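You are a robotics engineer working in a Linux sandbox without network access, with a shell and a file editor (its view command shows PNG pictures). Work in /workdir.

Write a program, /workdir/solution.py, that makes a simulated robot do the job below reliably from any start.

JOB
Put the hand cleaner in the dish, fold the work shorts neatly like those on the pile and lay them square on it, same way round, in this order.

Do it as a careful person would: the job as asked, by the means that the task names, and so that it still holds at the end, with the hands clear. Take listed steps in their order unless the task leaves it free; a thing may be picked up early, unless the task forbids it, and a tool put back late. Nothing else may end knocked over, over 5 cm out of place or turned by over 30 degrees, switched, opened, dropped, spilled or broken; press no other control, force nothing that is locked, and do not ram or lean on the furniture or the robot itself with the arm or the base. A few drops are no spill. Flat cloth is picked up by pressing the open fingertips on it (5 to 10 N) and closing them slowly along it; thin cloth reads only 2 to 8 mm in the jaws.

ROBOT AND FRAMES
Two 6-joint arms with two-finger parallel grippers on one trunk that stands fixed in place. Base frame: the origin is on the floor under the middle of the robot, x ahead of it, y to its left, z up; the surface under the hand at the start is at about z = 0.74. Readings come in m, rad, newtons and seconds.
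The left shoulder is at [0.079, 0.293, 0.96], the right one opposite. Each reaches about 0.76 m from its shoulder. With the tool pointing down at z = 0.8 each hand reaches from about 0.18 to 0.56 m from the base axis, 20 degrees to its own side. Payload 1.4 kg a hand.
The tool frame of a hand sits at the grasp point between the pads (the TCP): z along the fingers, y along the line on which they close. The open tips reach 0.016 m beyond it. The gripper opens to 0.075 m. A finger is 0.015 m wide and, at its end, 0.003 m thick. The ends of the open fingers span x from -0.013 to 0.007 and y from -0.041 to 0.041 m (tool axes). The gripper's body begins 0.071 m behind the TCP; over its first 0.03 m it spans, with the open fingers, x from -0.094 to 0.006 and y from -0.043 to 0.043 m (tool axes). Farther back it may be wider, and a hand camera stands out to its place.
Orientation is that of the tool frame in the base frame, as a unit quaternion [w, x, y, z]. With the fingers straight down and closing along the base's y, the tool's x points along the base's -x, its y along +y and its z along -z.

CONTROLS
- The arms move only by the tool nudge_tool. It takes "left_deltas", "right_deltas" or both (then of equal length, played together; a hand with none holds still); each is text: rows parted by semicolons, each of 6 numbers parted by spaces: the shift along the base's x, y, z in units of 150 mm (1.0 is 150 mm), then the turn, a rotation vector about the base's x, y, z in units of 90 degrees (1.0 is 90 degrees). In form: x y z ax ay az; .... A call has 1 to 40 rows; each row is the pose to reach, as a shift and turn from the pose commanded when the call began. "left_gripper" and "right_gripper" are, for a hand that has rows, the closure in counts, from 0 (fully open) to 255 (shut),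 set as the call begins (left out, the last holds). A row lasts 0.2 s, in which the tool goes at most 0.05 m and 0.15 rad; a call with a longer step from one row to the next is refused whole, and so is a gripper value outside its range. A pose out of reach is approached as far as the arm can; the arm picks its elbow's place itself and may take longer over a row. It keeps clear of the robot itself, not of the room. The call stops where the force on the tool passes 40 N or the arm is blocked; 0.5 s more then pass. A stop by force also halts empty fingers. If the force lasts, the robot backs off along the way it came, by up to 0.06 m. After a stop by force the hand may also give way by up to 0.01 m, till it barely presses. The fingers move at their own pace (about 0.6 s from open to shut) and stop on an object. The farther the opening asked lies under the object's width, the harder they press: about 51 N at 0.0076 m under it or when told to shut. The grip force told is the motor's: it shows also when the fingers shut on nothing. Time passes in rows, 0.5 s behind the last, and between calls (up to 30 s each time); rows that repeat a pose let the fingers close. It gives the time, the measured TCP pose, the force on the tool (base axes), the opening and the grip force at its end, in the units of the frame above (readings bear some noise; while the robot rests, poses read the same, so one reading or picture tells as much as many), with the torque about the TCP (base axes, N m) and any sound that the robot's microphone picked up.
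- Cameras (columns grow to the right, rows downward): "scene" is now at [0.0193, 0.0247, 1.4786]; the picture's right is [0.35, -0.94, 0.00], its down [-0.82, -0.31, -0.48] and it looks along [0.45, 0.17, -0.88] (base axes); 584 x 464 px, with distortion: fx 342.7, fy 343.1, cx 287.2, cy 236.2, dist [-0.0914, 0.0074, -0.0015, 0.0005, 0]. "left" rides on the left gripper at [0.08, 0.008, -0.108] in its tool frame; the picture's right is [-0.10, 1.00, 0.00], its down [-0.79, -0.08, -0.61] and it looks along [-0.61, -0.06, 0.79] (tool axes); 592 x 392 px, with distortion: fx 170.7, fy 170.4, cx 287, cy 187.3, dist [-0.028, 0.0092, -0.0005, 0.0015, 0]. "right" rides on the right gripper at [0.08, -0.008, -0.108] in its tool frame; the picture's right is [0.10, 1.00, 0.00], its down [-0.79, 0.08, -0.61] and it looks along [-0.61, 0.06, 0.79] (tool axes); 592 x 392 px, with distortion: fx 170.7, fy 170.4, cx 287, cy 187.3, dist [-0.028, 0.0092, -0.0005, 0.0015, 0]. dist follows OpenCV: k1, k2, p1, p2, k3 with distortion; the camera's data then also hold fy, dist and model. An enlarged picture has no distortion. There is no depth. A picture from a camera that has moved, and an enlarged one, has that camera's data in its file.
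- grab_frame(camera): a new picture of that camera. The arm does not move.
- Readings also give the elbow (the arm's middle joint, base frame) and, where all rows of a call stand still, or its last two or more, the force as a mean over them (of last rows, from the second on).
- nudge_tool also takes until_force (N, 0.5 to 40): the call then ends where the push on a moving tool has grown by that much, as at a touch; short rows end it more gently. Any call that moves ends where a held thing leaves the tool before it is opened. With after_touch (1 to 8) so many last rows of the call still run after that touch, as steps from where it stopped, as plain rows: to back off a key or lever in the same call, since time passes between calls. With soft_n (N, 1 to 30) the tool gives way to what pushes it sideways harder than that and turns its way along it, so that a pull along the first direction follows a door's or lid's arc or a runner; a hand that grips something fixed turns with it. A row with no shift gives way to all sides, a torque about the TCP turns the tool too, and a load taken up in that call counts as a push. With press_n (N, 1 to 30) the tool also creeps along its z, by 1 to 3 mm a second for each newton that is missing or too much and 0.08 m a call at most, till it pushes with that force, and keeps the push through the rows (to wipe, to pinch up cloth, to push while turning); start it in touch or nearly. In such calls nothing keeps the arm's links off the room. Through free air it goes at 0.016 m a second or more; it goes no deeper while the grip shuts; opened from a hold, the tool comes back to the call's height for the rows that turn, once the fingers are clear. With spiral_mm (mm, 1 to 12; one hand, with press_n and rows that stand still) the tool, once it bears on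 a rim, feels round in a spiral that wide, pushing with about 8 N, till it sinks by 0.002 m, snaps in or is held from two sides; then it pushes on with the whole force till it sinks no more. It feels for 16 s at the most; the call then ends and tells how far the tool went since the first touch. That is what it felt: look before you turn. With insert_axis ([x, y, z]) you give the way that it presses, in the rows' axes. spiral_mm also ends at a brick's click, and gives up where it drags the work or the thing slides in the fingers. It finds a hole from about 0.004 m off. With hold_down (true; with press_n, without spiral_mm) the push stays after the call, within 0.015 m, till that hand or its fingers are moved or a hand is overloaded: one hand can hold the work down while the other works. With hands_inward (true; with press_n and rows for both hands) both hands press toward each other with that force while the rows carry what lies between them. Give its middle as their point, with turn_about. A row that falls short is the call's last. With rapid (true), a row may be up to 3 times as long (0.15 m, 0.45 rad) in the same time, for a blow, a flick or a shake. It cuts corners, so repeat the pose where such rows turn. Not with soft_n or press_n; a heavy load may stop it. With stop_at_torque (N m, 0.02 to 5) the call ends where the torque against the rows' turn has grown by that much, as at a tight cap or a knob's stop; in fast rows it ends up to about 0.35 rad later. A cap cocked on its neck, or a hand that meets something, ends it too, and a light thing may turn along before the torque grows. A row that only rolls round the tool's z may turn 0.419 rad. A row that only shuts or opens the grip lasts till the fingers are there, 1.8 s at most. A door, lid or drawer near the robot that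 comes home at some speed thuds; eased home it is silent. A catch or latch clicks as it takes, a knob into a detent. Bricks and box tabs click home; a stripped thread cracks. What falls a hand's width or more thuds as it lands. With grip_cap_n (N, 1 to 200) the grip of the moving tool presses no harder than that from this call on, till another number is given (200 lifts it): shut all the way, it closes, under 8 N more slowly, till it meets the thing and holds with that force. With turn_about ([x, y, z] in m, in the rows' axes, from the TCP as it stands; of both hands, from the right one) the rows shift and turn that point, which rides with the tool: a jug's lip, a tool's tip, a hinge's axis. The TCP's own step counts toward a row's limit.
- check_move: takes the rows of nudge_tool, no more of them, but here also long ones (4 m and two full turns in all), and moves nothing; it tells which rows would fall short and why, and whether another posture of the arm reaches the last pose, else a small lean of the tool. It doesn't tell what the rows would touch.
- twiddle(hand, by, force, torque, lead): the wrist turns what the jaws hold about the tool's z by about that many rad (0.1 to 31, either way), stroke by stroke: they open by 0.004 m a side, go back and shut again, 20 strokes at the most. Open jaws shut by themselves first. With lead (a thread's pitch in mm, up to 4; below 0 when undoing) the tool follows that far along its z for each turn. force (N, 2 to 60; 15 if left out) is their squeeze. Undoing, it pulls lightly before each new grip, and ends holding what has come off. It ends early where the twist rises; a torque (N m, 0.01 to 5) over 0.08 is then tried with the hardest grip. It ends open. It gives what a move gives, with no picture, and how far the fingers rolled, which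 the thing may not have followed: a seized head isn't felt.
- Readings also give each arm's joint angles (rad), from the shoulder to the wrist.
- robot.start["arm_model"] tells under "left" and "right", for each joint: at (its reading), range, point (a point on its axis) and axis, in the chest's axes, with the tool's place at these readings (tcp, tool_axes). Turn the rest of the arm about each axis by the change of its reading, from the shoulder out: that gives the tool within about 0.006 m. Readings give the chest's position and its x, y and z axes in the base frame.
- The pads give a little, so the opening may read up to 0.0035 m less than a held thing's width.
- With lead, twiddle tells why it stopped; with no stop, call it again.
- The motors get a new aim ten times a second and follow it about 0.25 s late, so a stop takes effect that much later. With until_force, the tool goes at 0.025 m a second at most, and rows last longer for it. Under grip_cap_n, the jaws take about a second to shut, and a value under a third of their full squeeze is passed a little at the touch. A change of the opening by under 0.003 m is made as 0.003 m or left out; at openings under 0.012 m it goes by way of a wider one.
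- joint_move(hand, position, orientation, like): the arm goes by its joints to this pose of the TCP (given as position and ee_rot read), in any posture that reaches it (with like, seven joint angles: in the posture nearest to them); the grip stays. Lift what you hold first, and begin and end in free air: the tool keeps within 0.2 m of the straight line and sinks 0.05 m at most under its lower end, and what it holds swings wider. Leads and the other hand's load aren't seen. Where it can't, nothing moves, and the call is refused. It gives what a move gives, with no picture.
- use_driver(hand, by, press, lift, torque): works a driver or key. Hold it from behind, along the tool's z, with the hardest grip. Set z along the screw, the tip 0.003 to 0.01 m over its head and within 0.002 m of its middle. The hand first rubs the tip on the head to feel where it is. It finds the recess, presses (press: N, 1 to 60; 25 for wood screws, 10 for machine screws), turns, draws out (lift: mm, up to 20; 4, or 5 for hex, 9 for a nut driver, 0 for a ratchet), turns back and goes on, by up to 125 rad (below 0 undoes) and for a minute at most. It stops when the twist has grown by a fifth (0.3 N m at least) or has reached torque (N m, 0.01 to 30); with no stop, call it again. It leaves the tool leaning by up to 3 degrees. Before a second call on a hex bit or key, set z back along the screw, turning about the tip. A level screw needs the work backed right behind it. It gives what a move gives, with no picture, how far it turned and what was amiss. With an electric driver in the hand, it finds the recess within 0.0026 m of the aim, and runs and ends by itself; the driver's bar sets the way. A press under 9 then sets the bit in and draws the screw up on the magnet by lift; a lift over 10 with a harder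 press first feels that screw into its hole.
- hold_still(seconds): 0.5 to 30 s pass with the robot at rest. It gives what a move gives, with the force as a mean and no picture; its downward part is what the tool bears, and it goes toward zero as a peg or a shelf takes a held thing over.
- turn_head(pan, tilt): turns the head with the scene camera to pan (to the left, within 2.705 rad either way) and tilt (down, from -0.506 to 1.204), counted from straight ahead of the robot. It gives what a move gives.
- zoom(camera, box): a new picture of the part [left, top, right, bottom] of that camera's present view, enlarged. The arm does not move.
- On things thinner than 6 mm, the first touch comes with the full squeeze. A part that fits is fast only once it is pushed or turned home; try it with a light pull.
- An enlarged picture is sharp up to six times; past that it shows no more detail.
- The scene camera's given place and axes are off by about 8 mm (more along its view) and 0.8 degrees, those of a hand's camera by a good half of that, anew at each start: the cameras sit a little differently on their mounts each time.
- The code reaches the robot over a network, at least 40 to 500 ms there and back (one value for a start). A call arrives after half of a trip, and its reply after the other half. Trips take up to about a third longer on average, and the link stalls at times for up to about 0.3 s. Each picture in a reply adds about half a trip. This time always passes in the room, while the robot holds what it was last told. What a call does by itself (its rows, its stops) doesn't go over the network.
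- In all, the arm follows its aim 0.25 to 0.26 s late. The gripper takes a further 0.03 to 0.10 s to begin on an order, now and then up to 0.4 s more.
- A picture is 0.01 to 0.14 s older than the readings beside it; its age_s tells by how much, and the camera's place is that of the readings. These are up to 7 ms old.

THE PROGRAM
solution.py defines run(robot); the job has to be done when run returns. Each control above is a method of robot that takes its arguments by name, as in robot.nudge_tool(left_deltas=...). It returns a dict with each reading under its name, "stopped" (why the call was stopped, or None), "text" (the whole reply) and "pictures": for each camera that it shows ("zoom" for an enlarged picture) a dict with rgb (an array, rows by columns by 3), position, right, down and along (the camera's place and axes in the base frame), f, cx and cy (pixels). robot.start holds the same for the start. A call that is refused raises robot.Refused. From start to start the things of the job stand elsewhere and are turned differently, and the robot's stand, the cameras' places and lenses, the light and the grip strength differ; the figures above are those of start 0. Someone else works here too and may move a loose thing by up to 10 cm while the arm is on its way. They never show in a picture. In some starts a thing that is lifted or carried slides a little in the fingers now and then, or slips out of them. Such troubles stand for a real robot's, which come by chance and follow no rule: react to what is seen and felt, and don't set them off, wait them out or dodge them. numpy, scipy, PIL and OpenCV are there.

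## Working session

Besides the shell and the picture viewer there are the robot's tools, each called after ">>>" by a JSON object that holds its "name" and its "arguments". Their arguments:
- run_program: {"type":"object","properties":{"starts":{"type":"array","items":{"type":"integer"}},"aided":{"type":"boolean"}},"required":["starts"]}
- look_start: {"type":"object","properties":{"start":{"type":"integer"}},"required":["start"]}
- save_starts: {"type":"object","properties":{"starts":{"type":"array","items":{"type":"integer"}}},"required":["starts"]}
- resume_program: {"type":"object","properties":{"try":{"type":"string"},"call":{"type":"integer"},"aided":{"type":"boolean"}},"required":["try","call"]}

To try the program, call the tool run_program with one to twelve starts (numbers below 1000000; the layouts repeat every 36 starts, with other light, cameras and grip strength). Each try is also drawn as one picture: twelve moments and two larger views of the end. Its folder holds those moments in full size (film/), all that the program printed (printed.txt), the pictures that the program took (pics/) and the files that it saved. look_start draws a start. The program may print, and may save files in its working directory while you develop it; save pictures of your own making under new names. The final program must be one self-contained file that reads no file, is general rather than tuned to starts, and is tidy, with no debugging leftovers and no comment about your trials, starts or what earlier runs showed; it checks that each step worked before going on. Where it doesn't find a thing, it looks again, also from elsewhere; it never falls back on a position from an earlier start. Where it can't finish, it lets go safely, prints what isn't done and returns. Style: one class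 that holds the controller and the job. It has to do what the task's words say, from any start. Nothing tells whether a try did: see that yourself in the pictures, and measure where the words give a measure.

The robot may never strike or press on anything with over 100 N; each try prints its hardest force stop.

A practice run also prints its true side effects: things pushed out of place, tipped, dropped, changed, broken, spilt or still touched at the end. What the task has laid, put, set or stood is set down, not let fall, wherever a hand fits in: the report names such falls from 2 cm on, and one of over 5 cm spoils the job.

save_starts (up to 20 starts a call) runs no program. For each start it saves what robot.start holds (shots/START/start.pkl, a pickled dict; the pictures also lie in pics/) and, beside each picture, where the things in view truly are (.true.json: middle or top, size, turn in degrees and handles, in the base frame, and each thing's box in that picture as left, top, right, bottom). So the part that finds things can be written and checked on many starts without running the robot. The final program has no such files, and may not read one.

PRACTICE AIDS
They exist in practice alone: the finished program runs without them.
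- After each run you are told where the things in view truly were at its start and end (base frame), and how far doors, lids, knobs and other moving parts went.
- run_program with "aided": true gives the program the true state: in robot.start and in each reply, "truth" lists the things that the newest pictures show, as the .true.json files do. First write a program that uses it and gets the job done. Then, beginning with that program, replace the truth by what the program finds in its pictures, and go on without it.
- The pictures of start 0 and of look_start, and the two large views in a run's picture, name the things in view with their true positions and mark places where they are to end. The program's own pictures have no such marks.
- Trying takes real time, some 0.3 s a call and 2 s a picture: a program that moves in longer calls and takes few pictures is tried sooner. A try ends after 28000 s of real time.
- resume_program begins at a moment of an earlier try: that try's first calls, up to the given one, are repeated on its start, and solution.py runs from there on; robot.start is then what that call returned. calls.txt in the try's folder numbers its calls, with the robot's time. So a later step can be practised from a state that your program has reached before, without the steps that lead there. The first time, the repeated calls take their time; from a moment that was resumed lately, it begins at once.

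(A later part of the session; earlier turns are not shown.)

```bash
cd /workdir; ls; ls src dev | head -100; wc -l src/*.py
```

```text
__pycache__
dev
pics
runs
shots
solution.py
src
start0
dev:
base.py
build.sh
c1.py
cal.pkl
count
dishset.pkl
dishset.py
e1.py
e10.py
e11.py
e12.py
e13.py
e14.py
e15.py
e16.py
e17.py
e18.py
e19.py
e2.py
e20.py
e21.py
e22.py
e23.py
e24.py
e25.py
e26.py
e27.py
e28.py
e3.py
e4.py
e5.py
e6.py
e7.py
e8.py
e9.py
expbase.py
f1.py
k2.py
k3.py
k4.py
k5.py
k6.py
k7.py
kin.py
last.py
off.py
p0.py
p1.py
p2.py
p3.py
p4.py
p5.py
p6.py
res.py
s.py
show.py
src_030
src_057
src_068
src_106
sv.py
t1.py
t10.py
t11.py
t12.py
t13.py
t14.py
t15.py
t16.py
t17.py
t2.py
t3.py
t4.py
t43.py
t44.py
t45.py
t46.py
t47.py
t48.py
t49.py
t5.py
t50.py
t51.py
t52.py
t6.py
t7.py
t8.py
t9.py
v1.py
v2.py
v3.py
v4.py
v5.py
viz.py
z.py
zs.py

src:
1_core.py
  255 src/1_core.py
  292 src/2_vision.py
  333 src/3_cloth.py
  101 src/4_jar.py
   31 src/5_run.py
    4 src/9_main.py
 1016 total
```

```bash
cd /workdir; cat src/*.py | sed -n 1,420p
```

```text
"""Put the hand cleaner in the dish, then fold the work shorts and lay them on the pile."""
import re

import cv2
import numpy as np
from scipy import ndimage, optimize
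from scipy.spatial.transform import Rotation

HANDS = ("left", "right")
UP = np.array([0.0, 0.0, 1.0])
RING = np.array([[np.cos(angle), np.sin(angle), 0] for angle in np.radians(np.arange(0, 360, 15))])
JOINTS = [0, 1, 3, 4, 5, 6]     # the entries of the joint readings that move
TIP = 0.016                     # from the TCP to the fingertips
WIDE = 0.075                    # the widest opening

TABLE = 0.74
CLOTH_TOP = TABLE + 0.004
PILE_TOP = TABLE + 0.032
DISH_FLOOR, DISH_RIM = TABLE + 0.004, TABLE + 0.02
DISH_HALF = np.array([0.055, 0.05])
JAR_RADIUS, JAR_HEIGHT = 0.0265, 0.052
JAR_GRIP = 0.036                # the height above its foot at which the hand cleaner is held

# The left half of the flat shorts: (from the hem, from the centre line), crotch first.
HALF = np.array([[191, 0], [179, 12], [158, 18], [0, 35], [0, 317], [167, 303], [192, 287], [248, 281],
                 [300, 267], [348, 249], [398, 226], [445, 200], [485, 197], [481, 150], [481, 0]]) / 1000
OUTLINE = np.r_[HALF, HALF[-2:0:-1] * [1, -1]]
LENGTH = 0.481
FOLDED_LENGTH, FOLDED_WIDTH = 0.272, 0.317
HALVED_WAIST = 0.188            # the width of the waistband once the shorts are halved
FLIP_AT = 0.07                  # how far from the hem the left half is taken to be turned over
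BESIDE = 0.004                  # how far beside that half's edge the outer finger is set
FOLD_AT = 0.21                  # how far from the hem the shorts are folded across
FOLD_SKEW = 0.0055              # the left hand pinches so much nearer to the waist, the right one to the hem
FOLD_ROLL = 0.012               # the width that the round of the lengthwise fold takes up
ONE_PLY, TWO_PLIES, FOUR_PLIES = 0.001, 0.0029, 0.0047      # the least openings of fingers that hold these

# Top views of the table: the x of each row and the y of each column.
CELL = 0.002
GRID = np.dstack(np.meshgrid(np.arange(0.08, 0.96, CELL), np.arange(-0.70, 0.82, CELL), indexing="ij"))


class Job:
    """Controller and job. A pose is (fingertip place, tool axes); a frame is (x, y, yaw) on the table."""

    def __init__(self, robot):
        self.robot = robot
        self.state = robot.start
        self.arms = {hand: self.read_arm(robot.start, hand) for hand in HANDS}
        self.shift = {hand: np.zeros(3) for hand in HANDS}      # true fingertip place less the one read
        self.skew = {hand: np.eye(3) for hand in HANDS}         # true tool axes in those read
        self.mount = {hand: None for hand in HANDS}             # error of the hand camera's place, tool axes
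        self.head_error = np.zeros(6)                           # turn and shift of the scene camera
        self.scene = None                                       # the last picture of the scene camera
        self.shorts = self.pile = None                          # frames
        self.jar = self.dish = None
        self.shorts_mask = self.pile_mask = self.hidden = None  # top views
        self.landmarks = []
        self.crease = 0.0                                       # the v of the lengthwise fold in the shorts' frame
        self.across = {}                                        # the hands' errors where they pinch the second fold
        self.grips = {}                                         # the (u, v) of the shorts that each hand holds
        for hand in HANDS:
            self.fit_mount(hand, self.prepare(robot.start["pictures"][hand]))

    # ---------------------------------------------------------------- geometry

    @staticmethod
    def turn(vector):
        return cv2.Rodrigues(np.array(vector, float))[0]

    @staticmethod
    def between(first, second):
        """The rotation vector that takes the first axes to the second."""
        return Rotation.from_matrix(second @ first.T).as_rotvec()

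    @staticmethod
    def attitude(heading, pitch=0.0, lean=0.0):
        """Tool axes from degrees: fingers down, closing across the heading, then pitched along it and leant left."""
        return Rotation.from_euler("ZXY", [heading, lean, -pitch], degrees=True).as_matrix() @ np.diag([-1.0, 1, -1])

    @staticmethod
    def along(heading):
        return np.array([np.cos(np.radians(heading)), np.sin(np.radians(heading)), 0.0])

    def spot(self, frame, u, v, z):
        """The place that lies u along and v to the left in a frame."""
        return np.array([frame[0], frame[1], z]) + u * self.along(frame[2]) + v * self.along(frame[2] + 90)

    def local(self, frame, points):
        """The (u, v) of places in a frame."""
        axes = np.array([self.along(frame[2])[:2], self.along(frame[2] + 90)[:2]])
        return (points[..., :2] - frame[:2]) @ axes.T

    def shifted(self, frame, u, v=0.0, turn=0.0):
        return np.r_[self.spot(frame, u, v, 0)[:2], frame[2] + turn]

    def bearing(self, hand, place):
        """Direction in degrees and distance of a place from an arm's base."""
        x, y = place[:2] - self.arms[hand]["point"][0, :2]
        return np.degrees(np.arctan2(y, x)), np.hypot(x, y)

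    # -------------------------------------------------------------- kinematics

    @staticmethod
    def read_arm(start, hand):
        model, chest = start["arm_model"][hand], np.array(start["chest position"])
        arm = {key: np.array(model[key])[JOINTS] for key in ("at", "range", "point", "axis")}
        arm["point"] += chest
        arm["axis"] /= np.linalg.norm(arm["axis"], axis=1)[:, None]
        arm["range"] += [0.09, -0.09]
        arm["range"][2] = 0.7, 2.75     # the elbow stays short of stretched and of folded
        arm["axes"] = Rotation.from_matrix(np.array(model["tool_axes"]).T).as_matrix()
        arm["tip"] = np.array(model["tcp"]) + chest + TIP * arm["axes"][:, 2]
        return arm

    def forward(self, hand, joints):
        """Fingertip place, tool axes and Jacobian at these joint angles."""
        arm = self.arms[hand]
        turn, shift, points, axes = np.eye(3), np.zeros(3), [], []
        for point, axis, change in zip(arm["point"], arm["axis"], joints - arm["at"]):
            points.append(turn @ point + shift)
            axes.append(turn @ axis)
            step = self.turn(axis * change)
            shift = shift + turn @ (point - step @ point)
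            turn = turn @ step
        tip = turn @ arm["tip"] + shift
        return tip, turn @ arm["axes"], np.c_[np.cross(axes, tip - points), axes].T

    def nearest(self, hand, pose, joints):
        """The pose in reach that keeps the fingertips' place and gives up least of the attitude, and its joints."""
        low, high = self.arms[hand]["range"].T
        weight = np.array([50.0, 50, 50, 1, 1, 1])

        def errors(joints):
            tip, axes, _ = self.forward(hand, joints)
            return weight * np.r_[tip - pose[0], self.between(pose[1], axes)]

        joints = optimize.least_squares(errors, np.clip(joints, low + 0.01, high - 0.01),
                                        lambda joints: weight[:, None] * self.forward(hand, joints)[2],
                                        (low, high), ftol=1e-5, xtol=1e-4, max_nfev=100).x
        return self.forward(hand, joints)[:2], joints

    # ------------------------------------------------------------------ motion

    def read_pose(self, hand):
        w, x, y, z = self.state[hand + "_ee_rot"]
        axes = Rotation.from_quat([x, y, z, w]).as_matrix()
        return np.array(self.state[hand + "_position"]) + TIP * axes[:, 2], axes

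    def pose(self, hand):
        """Where the hand is believed to be: its readings with what its camera last showed of their error."""
        tip, axes = self.read_pose(hand)
        return tip + self.shift[hand], axes @ self.skew[hand]

    def opening(self, hand):
        return self.state[hand + "_opening"]

    def subdivide(self, paths, step, angle):
        """Paths of equal length, from their second pose on, in steps no longer than these."""
        rows = {hand: [] for hand in paths}
        for legs in zip(*(zip(path, path[1:]) for path in paths.values())):
            turns = [self.between(a[1], b[1]) for a, b in legs]
            lengths = [np.linalg.norm(b[0] - a[0]) / step for a, b in legs]
            count = int(max(lengths + [np.linalg.norm(turn) / angle for turn in turns])) + 1
            for hand, (a, b), turn in zip(paths, legs, turns):
                rows[hand] += [(a[0] + t * (b[0] - a[0]), self.turn(t * turn) @ a[1])
                               for t in np.arange(1, count + 1) / count]
        return rows

    def feasible(self, hand, path):
        joints = np.array(self.state[hand + "_joint angles"])[JOINTS]
        poses = []
        for pose in path:
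            pose, joints = self.nearest(hand, pose, joints)
            poses.append(pose)
        return poses

    def as_read(self, hand, pose):
        return pose[0] - self.shift[hand], pose[1] @ self.skew[hand].T

    def deltas(self, rows):
        """The rows of a call. They count from the pose that is read, so the arm's present sag is carried along."""
        texts = {}
        for hand, poses in rows.items():
            start, start_axes = self.read_pose(hand)
            deltas = [np.r_[(tip - start - TIP * (axes - start_axes)[:, 2]) / 0.15,
                            self.between(start_axes, axes) / (np.pi / 2)] for tip, axes in poses]
            texts[hand + "_deltas"] = "; ".join(" ".join("%.5f" % v for v in row) for row in deltas)
        return texts

    def send(self, rows, opening=None, **options):
        if opening is not None:
            options.update({hand + "_gripper": int(255 * (1 - opening / WIDE)) for hand in rows})
        self.state = self.robot.nudge_tool(**self.deltas(rows), **options)

    def meets_body(self, goals):
        """Whether the robot's body is in the way of these poses, with a little room to spare."""
        rows = {hand: self.feasible(hand, [self.as_read(hand, (tip - [0.004, 0, 0], axes))])
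                for hand, (tip, axes) in goals.items()}
        return "body" in self.robot.check_move(**self.deltas(rows))["text"]

    def move(self, goals, speed=0.22, opening=None):
        """Take the hands together through their poses (one, or a list), at m/s. True if they came through."""
        paths = {}
        for hand, goal in goals.items():
            poses = goal if isinstance(goal, list) else [goal]
            paths[hand] = [self.read_pose(hand)] + [self.as_read(hand, pose) for pose in poses]
        step = 0.2 * speed
        paths = {hand: self.feasible(hand, path) for hand, path in self.subdivide(paths, step, 0.14).items()}
        for _ in range(6):
            rows = self.subdivide({hand: [self.read_pose(hand)] + path for hand, path in paths.items()}, 0.047, 0.147)
            self.send({hand: poses[:40] for hand, poses in rows.items()}, opening)
            if self.state["stopped"]:
                return False
            short = re.search(r"out of reach.*?row (\d+)", self.state["text"])
            paths = {hand: poses[int(short.group(1)) if short else 40:] for hand, poses in rows.items()}
            if not all(paths.values()):
                return not short
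        return False

    def miss(self, hand, goal):
        """How far the hand is from the nearest pose in reach; a turn counts as the way of a point 0.12 m off."""
        goal = self.feasible(hand, [self.as_read(hand, goal)])[0]
        tip, axes = self.read_pose(hand)
        return max(np.linalg.norm(goal[0] - tip), 0.12 * np.linalg.norm(self.between(axes, goal[1])))

    def settle(self, goals, within=0.003):
        """Work off what friction and sag leave between the hands and their poses."""
        for _ in range(4):
            goals = {hand: goal for hand, goal in goals.items() if self.miss(hand, goal) > within}
            if not goals or not self.move(goals, 0.1):
                break

    def stay(self, hands, rows, opening=None, **options):
        self.send({hand: [self.read_pose(hand)] * rows for hand in hands}, opening, **options)

    def rise(self, hands, height, speed=0.15, opening=None):
        return self.move({hand: (self.pose(hand)[0] + height * UP, self.pose(hand)[1]) for hand in hands},
                         speed, opening)

    def park(self, hands=HANDS):
        """Lift the hands out of the scene camera's way; one that the robot's body holds up first goes ahead."""
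        for _ in range(3):
            goals = {}
            for hand in hands:
                side = 1 if hand == "left" else -1
                tip, axes = self.pose(hand)
                if tip[2] < 1.12 or side * tip[1] < 0.3:
                    first = np.array([np.clip(tip[0], 0.33, 0.55), tip[1], max(tip[2], 0.88)])
                    goals[hand] = [(first, axes), (np.array([0.38, 0.31 * side, 1.02]), self.attitude(0, 30)),
                                   (np.array([0.40, 0.35 * side, 1.2]), self.attitude(8 * side, 70))]
            if not goals or self.move(goals):
                return
            self.move({hand: (self.pose(hand)[0] + [0.05, 0, 0], self.pose(hand)[1]) for hand in goals}, 0.1)

    # ------------------------------------------------------------------ vision

    def prepare(self, picture):
        """A picture with its blueness (tint, 0 on what is grey or overexposed) and brightness."""
        view = {key: np.array(value) if isinstance(value, list) else value for key, value in picture.items()}
        smooth = cv2.GaussianBlur(view["rgb"].astype(np.float32), (0, 0), 0.6)
        tint, light = np.log((smooth[..., 2] + 10) / (smooth[..., 0] + 10)), smooth.mean(2)
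        grey = tint[(light > min(100, np.percentile(light, 70))) & (tint < 0.06)]
        unclipped = np.interp(smooth.min(2), [195, 235], [1, 0])
        view.update(tint=unclipped * (tint - (np.median(grey) if grey.size else 0)), light=light)
        return view

    @staticmethod
    def moved(view, turn, shift, about):
        axes = {key: turn @ view[key] for key in ("right", "down", "along")}
        return dict(view, position=about + shift + turn @ (view["position"] - about), **axes)

    @staticmethod
    def lens(view):
        return np.array([[view["f"], 0, view["cx"]], [0, view["fy"], view["cy"]], [0, 0, 1]]), view["dist"]

    @staticmethod
    def project(view, points):
        offset = points - view["position"]
        depth = np.maximum(offset @ view["along"], 1e-3)
        x, y = (np.clip(offset @ view[axis] / depth, -2.4, 2.4) for axis in ("right", "down"))
        k1, k2, p1, p2, k3 = view["dist"]
        r = x * x + y * y
        gain = 1 + r * (k1 + r * (k2 + r * k3))
        return np.stack([view["cx"] + view["f"] * (x * gain + 2 * p1 * x * y + p2 * (r + 2 * x * x)),
                         view["cy"] + view["fy"] * (y * gain + 2 * p2 * x * y + p1 * (r + 2 * y * y))], -1)

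    def rays(self, view, pixels):
        flat = cv2.undistortPoints(np.array(pixels, float).reshape(-1, 1, 2), *self.lens(view))[:, 0]
        return flat[:, :1] * view["right"] + flat[:, 1:] * view["down"] + view["along"]

    @staticmethod
    def land(origin, rays, z):
        return origin + rays * (z - origin[2]) / np.minimum(rays[:, 2:], -1e-3)

    def top_view(self, view, image, z):
        pixels = self.project(view, np.dstack([GRID, np.full(GRID.shape[:2], z)])).astype(np.float32)
        return cv2.remap(image.astype(np.float32), pixels[..., 0], pixels[..., 1], cv2.INTER_LINEAR)

    @staticmethod
    def lookup(field, points):
        cells = np.moveaxis((points[..., :2] - GRID[0, 0]) / CELL, -1, 0)
        return ndimage.map_coordinates(field, cells, order=1, mode="nearest")

    @staticmethod
    def distances(mask):
        """The distance from a mask's rim, negative within it."""
        outside, inside = ndimage.distance_transform_edt(~mask), ndimage.distance_transform_edt(mask)
        return CELL * np.where(mask, 0.5 - inside, outside - 0.5)

    @staticmethod
    def off_polygon(polygon, points):
        """The distance from a clockwise polygon, negative within it."""
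        sides, offsets = np.roll(polygon, -1, 0) - polygon, points[:, None] - polygon
        share = np.clip((offsets * sides).sum(-1) / (sides * sides).sum(-1), 0, 1)
        gaps = np.linalg.norm(offsets - share[..., None] * sides, axis=-1)
        side, each = gaps.argmin(1), np.arange(len(points))
        cross = sides[side, 0] * offsets[each, side, 1] - sides[side, 1] * offsets[each, side, 0]
        return gaps[each, side] * np.sign(cross)

    @staticmethod
    def blobs(mask, least):
        """The connected parts of a mask, largest first."""
        labels, _ = ndimage.label(mask)
        sizes = np.bincount(labels.ravel())
        return [labels == k for k in np.argsort(-sizes) if k and sizes[k] >= least]

    @staticmethod
    def blue(view):
        return ndimage.binary_opening((view["tint"] > 0.18) & (view["light"] > 30), iterations=2)

    def cloth_edges(self, view):
        """Rays to where blue cloth ends against the bright table."""
        level = view["tint"] - 0.17
        bright = ndimage.maximum_filter(np.where(level < -0.08, view["light"], 0), 5)
        wanted = ndimage.binary_dilation(self.blue(view), iterations=2) & (bright > 0.55 * np.percentile(bright, 95))
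        pixels = []
        for down, right in ((0, 1), (1, 0)):
            here, there = level[:-1, :-1], np.roll(level, (-down, -right), (0, 1))[:-1, :-1]
            row, column = np.nonzero((here * there < 0) & wanted[:-1, :-1])
            share = here[row, column] / (here - there)[row, column]
            pixels.append(np.c_[column + share * right, row + share * down])
        pixels = np.concatenate(pixels)
        return self.rays(view, pixels) if len(pixels) else np.zeros((0, 3))

    def look(self):
        """A new, corrected picture of the scene camera."""
        view = self.prepare(self.robot.grab_frame(camera="scene")["pictures"]["scene"])
        self.scene = self.moved(view, self.turn(self.head_error[:3]), self.head_error[3:], view["position"])
        return self.scene

    def find_flat_shorts(self):
        """Fit the shorts' outline. Till they are handled, it also shows the scene camera's error in tilt and height."""
        view = self.scene
        doubt, slack = (0.02, 0.008) if self.grips else (1, 0.003)
        parts = self.blobs(self.top_view(view, self.blue(view), CLOTH_TOP) > 0.5, 0.15 / CELL ** 2)
        if not parts:
            return False
        rays = self.cloth_edges(view)
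        rays = rays[self.lookup(self.distances(parts[0]), self.land(view["position"], rays, CLOTH_TOP)) < 0.01][::3]

        def misses(x):
            points = self.land(view["position"] + x[3:6], rays @ self.turn(x[:3]).T, CLOTH_TOP)
            return self.off_polygon(OUTLINE, self.local(x[6:9], points)) - x[9]

        centre = GRID[parts[0]].mean(0)
        x = min((np.r_[np.zeros(6), centre - 0.22 * self.along(yaw)[:2], yaw, 0] for yaw in range(-180, 180, 10)),
                key=lambda guess: np.minimum(np.abs(misses(guess)), 0.05).sum())
        for noise in (0.02, 0.002):
            x = optimize.least_squares(
                lambda x: np.r_[np.arcsinh(misses(x) / noise), x[:6] / np.repeat([0.014, 0.009], 3) / doubt,
                                x[9] / 0.0005], x, x_scale=[0.01] * 8 + [1, 0.001]).x
        if np.percentile(np.abs(misses(x)), 70) > slack:
            return False
        self.shorts = x[6:9]
        self.head_error += x[:6]
        self.scene = self.moved(view, self.turn(x[:3]), x[3:6], view["position"])
        return True

    def find_pile(self):
        """The frame of the pile's top garment: its near left corner, and the way to its waistband."""
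        cloth = self.blue(self.scene) | ndimage.binary_dilation(self.orange(self.scene))
        low, high = (self.top_view(self.scene, cloth, z) > 0.5 for z in (CLOTH_TOP, PILE_TOP))
        flat = self.local(self.shorts, GRID)
        flat = (flat[..., 0] > -0.02) & (np.abs(flat[..., 1]) < self.half_width(flat[..., 0]) + 0.008)
        parts = [part for part in self.blobs(low & high & ~flat, 0.04 / CELL ** 2) if part.sum() < 0.11 / CELL ** 2]
        if not parts:
            return False
        footprint = ndimage.binary_fill_holes(parts[0])
        columns = np.nonzero(footprint.any(0))[0]
        columns = columns[int(0.5 * len(columns)):int(0.9 * len(columns))]
        far = GRID[len(GRID) - 1 - footprint[::-1, columns].argmax(0), columns]
        yaw = -np.degrees(np.arctan(np.polyfit(far[:, 1], far[:, 0], 1)[0]))
        frame = np.r_[far.mean(0), yaw]
        u, v = self.local(frame, GRID[footprint]).T
        self.pile = np.r_[self.spot(frame, -FOLDED_LENGTH + 0.004, v[np.abs(u + 0.1) < 0.05].max(), 0)[:2], yaw]
        self.pile_mask = footprint
        return True

    def over_pile(self, place, margin):
        return self.pile_mask is not None and self.lookup(self.distances(self.pile_mask), place[None])[0] < margin

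    @staticmethod
    def half_width(u):
        return np.interp(u, HALF[4:-2, 0], HALF[4:-2, 1])

    def line_image(self, view, scale):
        """The sharp edges of grey things, each as the cosine and sine of twice its direction; shadows drop out."""
        light = ndimage.gaussian_filter(view["light"], scale - 1)
        down, right = np.gradient(light / np.percentile(light, 90))
        steep = np.hypot(down, right)
        sharp = np.clip((steep - ndimage.grey_opening(steep, int(5 * scale))) * scale / 0.02, 0, 1)
        sharp[ndimage.binary_dilation(self.blue(view) | self.orange(view), iterations=3)] = 0
        twice = 2 * np.arctan2(right, -down)
        return np.dstack([sharp * np.cos(twice), sharp * np.sin(twice)]).astype(np.float32)

    def find_dish(self, view, near, spread):
        """The dish's floor as (x, y, z, tilt about x and y, yaw): where its model lies best on the edges seen.

        It is sought within a spread about a guess, and at each quarter turn of that.
```

```bash
cd /workdir; cat src/*.py | sed -n 420,720p
```

```text
        It is sought within a spread about a guess, and at each quarter turn of that.
        """
        outward = np.array([[1, 0], [0, 1], [-1, 0], [0, -1]])
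        square = outward[:, None] + np.linspace(-0.8, 0.8, 7)[:, None] * outward[:, None, ::-1]
        model = np.array([np.dstack([square * (DISH_HALF - inset), np.full((4, 7), z - DISH_FLOOR)])
                          for inset, z in ((0.001, DISH_RIM), (0.001, TABLE), (0.007, DISH_FLOOR + 0.002))])

        def scores(x, lines):
            axes = (Rotation.from_rotvec(x[:, 3:] * [1, 1, 0]) * Rotation.from_rotvec(x[:, 3:] * [0, 0, 1])).as_matrix()
            pixels = self.project(view, x[:, None, :3] + model.reshape(-1, 3) @ axes.transpose(0, 2, 1))
            seen = cv2.remap(lines, pixels.astype(np.float32), None, cv2.INTER_LINEAR).reshape(-1, 3, 4, 7, 2).mean(3)
            way = (pixels[:, 6::7] - pixels[:, ::7]).reshape(-1, 3, 4, 2)
            twice = 2 * np.arctan2(way[..., 1], way[..., 0])
            rim, foot, floor = np.moveaxis(seen[..., 0] * np.cos(twice) + seen[..., 1] * np.sin(twice), 1, 0)
            facing = ((view["position"] - x[:, :3])[:, None] @ axes[..., :2] @ outward.T)[:, 0] > 0.05
            sides = np.sqrt(np.maximum(rim + np.where(facing, foot, floor), 0) / 2 + 0.01)
            edge_on = np.maximum(np.cos(twice[:, 0] - np.roll(twice[:, 0], 1, 1)).mean(1) - 0.4, 0)
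            return sides.mean(1) - edge_on - ((x - near) / spread) ** 2 @ [0.04, 0.04, 0.02, 0.01, 0.01, 0]

        random, pixel = np.random.default_rng(0), np.linalg.norm(near[:3] - view["position"]) / view["f"]
        lines = np.mean([self.line_image(view, scale) for scale in (1, np.clip(0.002 / pixel, 1, 2.2))], 0)
        x = near + random.uniform(-1, 1, (30000, 6)) * spread
        x[:, 5] += np.pi / 2 * random.integers(4, size=len(x))
        for step in np.geomspace(0.007, 0.0007, 14):
            x = x[np.argsort(-scores(x, cv2.GaussianBlur(lines, (0, 0), 0.5 + 0.6 * step / pixel)))[:200]]
            noise = step * np.r_[1, 1, np.multiply([35, 80, 80], spread[2:5]), 20]
            x = np.r_[x, np.repeat(x, 12, 0) + noise * random.normal(size=(2400, 6))]
        return x[0] if scores(x[:1], lines)[0] > 0.63 else None

    @staticmethod
    def orange(view):
        return ndimage.binary_opening(view["tint"] < np.where(view["rgb"][..., 0] > 235, -0.25, -0.55))

    def find_jar(self, view, z, slack):
        """The foot of the hand cleaner, from its orange outline; its height is z, give or take slack."""
        parts = [part for part in self.blobs(self.orange(view), 60)[:4] if np.percentile(view["tint"][part], 25)
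                 < np.interp(np.median(view["light"][part]), [30, 150], [-0.85, -0.6])]
        if not parts:
            return None
        pixels = np.argwhere(parts[0])[:, ::-1]
        model = np.r_[JAR_RADIUS * RING, (JAR_RADIUS + 0.001) * RING + JAR_HEIGHT * UP]
        ray = self.rays(view, pixels.mean(0))[0]
        guess = view["position"] + ray * view["f"] * 0.055 / np.sqrt(len(pixels)) - JAR_HEIGHT / 2 * UP
        extents = (pixels @ RING[:, :2].T).max(0) + 0.3
        return optimize.least_squares(
            lambda foot: np.r_[np.arcsinh((self.project(view, foot + model) @ RING[:, :2].T).max(0) - extents),
                               3 * (foot[2] - z) / slack], guess, x_scale=0.01).x

    def fit_mount(self, hand, view):
        """Learn the error of a hand camera's place from where it shows the open fingertips."""
        tip, axes = self.read_pose(hand)
        ends = np.array([tip + axes @ [0.007, side * (self.opening(hand) / 2 + 0.0025), 0] for side in (-1, 1)])
        dark = (np.abs(view["tint"] + 0.1) < 0.3) & (view["light"] < 0.55 * np.percentile(view["light"], 92))
        seen = []
        for u, v in self.project(view, ends).round().astype(int):
            window = ndimage.binary_opening(dark[v - 20:v + 31, u - 20:u + 21], np.ones((2, 2)))
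            fingers = [part for part in self.blobs(window, 30) if part[-1].any() and not part[0].any()]
            if not fingers:
                return
            row, column = np.nonzero(fingers[0])
            seen.append([column[row <= row.min() + 2].mean() + u - 20, row.min() + v - 20.5])
        fit = optimize.least_squares(lambda x: np.r_[(self.project(view, ends - axes @ x) - seen).ravel(), x / 0.005],
                                     np.zeros(3), x_scale=0.01)
        if fit.cost < 8:
            self.mount[hand] = fit.x

    def peer(self, hand):
        """A new picture of a hand's camera, placed where that hand is believed to be."""
        view = self.prepare(self.robot.grab_frame(camera=hand)["pictures"][hand])
        if self.mount[hand] is None and self.opening(hand) > 0.07:
            self.fit_mount(hand, view)
        tip, axes = self.read_pose(hand)
        if self.mount[hand] is not None:
            view["position"] = view["position"] + axes @ self.mount[hand]
        return self.moved(view, axes @ self.skew[hand] @ axes.T, self.shift[hand], tip)

    def map_cloth(self, thickness):
        """Note the outlines of the pile and of the shorts, as thick as given, for the hands to find their way by."""
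        blue = self.blue(self.scene)
        levels = (CLOTH_TOP, CLOTH_TOP + thickness)
        shorts = np.all([self.top_view(self.scene, blue, z) > 0.5 for z in levels], 0)
        shorts &= ~ndimage.binary_dilation(self.pile_mask, iterations=8)
        self.shorts_mask = (self.blobs(shorts, 1) or [shorts])[0]
        self.landmarks = [(self.distances(self.shorts_mask), levels),
                          (self.distances(self.pile_mask), (CLOTH_TOP, PILE_TOP - 0.004))]
        light = self.top_view(self.scene, np.where(blue, 255, self.scene["light"]), CLOTH_TOP)
        self.hidden = ndimage.binary_dilation((light < 0.5 * np.percentile(light[light < 250], 90))
                                              & (GRID[..., 0] < 0.24), iterations=8).astype(float)

    def locate(self, hand):
        """Find where a hand truly is, by laying the cloth's edges in its picture on those of the scene camera."""
        view = self.peer(hand)
        tip, axes = self.pose(hand)
        lever, rays = view["position"] - tip, self.cloth_edges(view)
        points = self.land(view["position"], rays, CLOTH_TOP)
        ranges = np.linalg.norm(points - view["position"], axis=1)
        keep = np.nonzero((ranges < 0.55) & (self.lookup(self.hidden, points) < 0.5))[0]
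        if len(keep) < 60:
            return False
        keep = keep[::1 + len(keep) // 300]
        rays, noise = rays[keep], 0.001 + 0.005 * ranges[keep] ** 2 / (view["position"][2] - TABLE)

        def misses(x):
            turn = self.turn(x[:3])
            origin, turned = tip + x[3:] + turn @ lever, rays @ turn.T
            return np.min([self.lookup(field, self.land(origin, turned, z))
                           for field, levels in self.landmarks for z in levels], 0) / noise

        def cost(x, blur):
            lost = misses(x) / blur
            return np.r_[0.3 * np.sign(lost) * np.sqrt(np.log1p(lost ** 2)), x[:3] / 0.06, x[3:5] / 0.015,
                         (x[5] + self.shift[hand][2]) / 0.004]

        fits = []
        for roll, pitch in ((0, 0), (0.07, 0), (-0.07, 0), (0, 0.07), (0, -0.07)):
            x = np.r_[roll, pitch, np.zeros(4)]
            for blur in (8, 3, 1):
                x = optimize.least_squares(cost, x, args=(blur,), x_scale=[0.05] * 3 + [0.01] * 3, max_nfev=25).x
            fits.append((np.mean(np.abs(misses(x)) < 2), x))
            if fits[-1][0] > 0.92:
                break
        share, x = min(fits, key=lambda fit: np.sum(cost(fit[1], 1) ** 2))
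        if share < 0.7:
            return False
        self.shift[hand] = self.shift[hand] + x[3:]
        self.skew[hand] = self.read_pose(hand)[1].T @ self.turn(x[:3]) @ axes
        return True


    def survey(self, *finders):
        """Find the flat shorts, the pile and what else is sought, turning the head further where they don't show."""
        self.park()
        for pan, tilt in ((0.08, 1.1), (0.28, 1.1), (-0.12, 1.1), (0.1, 0.9)):
            self.state = self.robot.turn_head(pan=pan, tilt=tilt)
            if not self.grips:
                self.head_error = np.zeros(6)
            self.look()
            if all(find() for find in (self.find_flat_shorts, self.find_pile, *finders)):
                self.map_cloth(0)
                return True
        return False

    def cloth_has_moved(self):
        """Whether the scene camera now shows cloth where its last picture showed none."""
        before = ndimage.binary_dilation(self.blue(self.scene), iterations=4)
        return (self.blue(self.look()) & ~before).sum() > 500

    def sides(self, frame, mask, u):
        """The v of a mask's left and right rim at each u of a frame, and nan where it has none."""
        v = np.arange(0.4, -0.45, -CELL)
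        inside = self.lookup(mask.astype(float), np.array([self.spot(frame, each, v[:, None], 0) for each in u])) > 0.5
        rims = np.array([v[inside.argmax(1)], v[::-1][inside[:, ::-1].argmax(1)]])
        return np.where(inside.any(1), rims, np.nan)

    def find_waist_rims(self):
        """The v of the waistband's left and right end while the left half is being turned over, or None."""
        view = self.look()
        u, v = np.moveaxis(self.local(self.shorts, GRID), -1, 0)
        cloth = self.top_view(view, self.blue(view), CLOTH_TOP + 0.008) > 0.5
        parts = self.blobs(cloth & (u > 0.36) & (u < 0.55) & (np.abs(v + 0.08) < 0.2), 0.008 / CELL ** 2)
        if not parts:
            return None
        left, right = self.sides(self.shorts, parts[0], np.percentile(u[parts[0]], 95) - [0.02, 0.03]).mean(1)
        return (left, right) if 0.17 < left - right < 0.27 else None

    def find_halved_shorts(self):
        """Fit the lower half of the shorts anew, which slides but hardly turns, and find the crease near v = 0."""
        self.look()
        self.find_pile()
        self.map_cloth(0.012)
        if self.shorts_mask.sum() < 0.08 / CELL ** 2:
            return False
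        points = self.land(self.scene["position"], self.cloth_edges(self.scene), CLOTH_TOP)
        points = points[self.lookup(self.landmarks[0][0], points) < 0.008]
        middle = self.local(self.shorts, GRID[self.shorts_mask]).mean(0)
        frame = self.shifted(self.shorts, middle[0] - 0.227, middle[1] + 0.143)
        points = points[self.local(frame, points)[:, 1] < -0.14]
        for noise in (0.02, 0.002):
            frame = optimize.least_squares(
                lambda x: np.arcsinh(self.off_polygon(OUTLINE, self.local(x, points)) / noise), frame,
                x_scale=[0.01, 0.01, 1], loss="cauchy").x
        if abs(frame[2] - self.shorts[2]) < 5:
            frame = self.shifted(self.shifted(frame, FOLD_AT, -0.2, self.shorts[2] - frame[2]), -FOLD_AT, 0.2)
        u = np.arange(0.23, 0.44, 0.02)
        crease = self.sides(frame, self.shorts_mask, u)[0] + FOLD_ROLL
        if not np.all(np.abs(crease) < 0.06):
            return False
        self.shorts, self.crease = frame, np.polyval(np.polyfit(u, crease, 1), FOLD_AT)
        return True

    def find_waistband(self):
        """The (u, v) of the left corner of the waistband where it shows beyond the pile, or None."""
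        view = self.look()
        u, v = self.local(self.pile, GRID[self.top_view(view, self.blue(view), PILE_TOP + 0.023) > 0.5]).T
        beyond = (u > FOLDED_LENGTH - 0.014) & (u < 0.38) & (v > -0.26) & (v < 0.1)
        return np.percentile([u[beyond], v[beyond]], 99, axis=1) if beyond.sum() > 40 else None

    # ------------------------------------------------------------------- cloth

    @staticmethod
    def above(goals, height):
        return {hand: (tip + height * UP, axes) for hand, (tip, axes) in goals.items()}

    def approach(self, goals):
        """Bring the open hands from their parking places to above these poses."""
        paths = {}
        for hand, (tip, axes) in goals.items():
            side = 1 if hand == "left" else -1
            paths[hand] = [(tip + [0.03, 0.02 * side, 0.13], axes), (tip + 0.06 * UP, axes)]
            if self.pose(hand)[0][2] > 1.1:
                paths[hand].insert(0, (np.array([0.38, 0.32 * side, 1.0]), self.attitude(0, 25)))
        self.move(paths, opening=WIDE)

    def gauge(self, goals):
        """The errors of the hands' readings at these poses, as their cameras show them over the flat shorts."""
        self.approach(goals)
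        for hand in goals:
            self.locate(hand)
        self.rise(goals, 0.06)
        return {hand: (self.shift[hand], self.skew[hand]) for hand in goals}

    def recall(self, errors):
        for hand, (shift, skew) in errors.items():
            self.shift[hand], self.skew[hand] = shift, skew

    def pinch(self, goals, opening, force, even=False):
        """Press the open fingertips on the cloth, close them along it and lift it a little.

        A pressed arm strains outwards. For an even draw from both sides it is held back, and the fingers go slowly.
        """
        press = dict(press_n=force, insert_axis=[0, 0, -1])
        self.move(self.above(goals, 0.016), 0.12, opening)
        self.settle(self.above(goals, 0.014))
        self.grips.update({hand: self.local(self.shorts, self.pose(hand)[0]) for hand in goals})
        self.move({hand: [(tip - 0.003 * UP, axes),
                          (tip - 0.0012 * force * (UP + even * self.along(self.bearing(hand, tip)[0])), axes)]
                   for hand, (tip, axes) in goals.items()}, 0.04)
        self.stay(goals, 3, **press)
        if even:
            self.stay(goals, 8, 0.0, grip_cap_n=7, **press)
        self.stay(goals, 2, 0.0, grip_cap_n=200, **press)
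        if min(self.state[hand + "_grip_force"] for hand in goals) < 25:
            self.stay(goals, 2, 0.0, grip_cap_n=45)
        self.rise(goals, 0.03, 0.1)

    def holds(self, hands, least=ONE_PLY):
        return all(self.opening(hand) > least for hand in hands)

    def let_go(self, hands):
        """Open the fingers a little, draw them out of the cloth lengthwise and lift them. True if they came clear."""
        self.stay(hands, 2, 0.028)
        poses = {hand: self.pose(hand) for hand in hands}
        for ahead in (0, 0.015, 0.035):
            self.move({hand: [(tip - 0.045 * axes[:, 2] + rise, axes) for rise in ([ahead, 0, 0], [0.04, 0, 0.04])]
                       for hand, (tip, axes) in poses.items()}, 0.12)
            if all(self.pose(hand)[0][2] > tip[2] + 0.045 for hand, (tip, _) in poses.items()):
                return True
        return False

    def hem_pose(self, u, v, z, lean=30):
        """A pose of the left hand over the leg: its camera clear of the robot, and leant as far as reach allows."""
        place = self.spot(self.shorts, u, v, z)
        lean = min(lean, np.interp(self.bearing("left", place)[1], [0.35, 0.58], [30, -21]))
        return place, self.attitude(self.shorts[2], np.interp(place[0], [0.2, 0.3], [-30, 0]), lean)

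    def turn_over(self, start, end, errors):
        """Peel the left half over by its hem corner, low and in a bow towards the waist, so that this rolls along.

        The waist lags behind; drawing the corner back towards the robot brings it over as far as is wanted.
        """
        bow = [self.hem_pose(FLIP_AT + 0.1 * np.sin(angle), start * np.cos(angle),
                             TABLE + 0.017 + 0.075 * np.sin(angle), min(30, 38 * angle))
               for angle in np.radians([30, 45, 60, 90, 120, 140])]
        self.move({"left": bow}, 0.15)
        self.recall(errors)
        u, lower_rim = FLIP_AT + 0.018, None
        for _ in range(4):
            goal = {"left": self.hem_pose(u, end, TABLE + 0.06)}
            self.move(goal, 0.1)
            self.settle(goal, 0.005)
            rims = self.find_waist_rims()
            if rims is None:
                lag = u - FLIP_AT + 0.012
            else:
                lower_rim = lower_rim or rims[1]
                lag = 2 * (rims[0] - lower_rim - HALVED_WAIST)
            if lag < 0.012 or not self.holds(["left"]):
                break
            u = max(u - min((lag - 0.006) / 1.3, 0.025), FLIP_AT - 0.04)
        self.unroll_hem(u, end)

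    def unroll_hem(self, u, v):
        """Give the cloth slack, open the fingers a little and draw them off outwards, which lays the held edge flat."""
        slack = {"left": self.hem_pose(u, v + 0.015, TABLE + 0.027)}
        self.move(slack, 0.08)
        self.settle(slack, 0.005)
        self.stay(slack, 2, 0.028)
        self.move({"left": [self.hem_pose(u + ahead, v - out, TABLE + height) for ahead, out, height in (
            (0, 0.035, 0.038), (0, 0.052, 0.08), (0.05, 0.052, 0.11))]}, 0.08)

    def halve_shorts(self):
```

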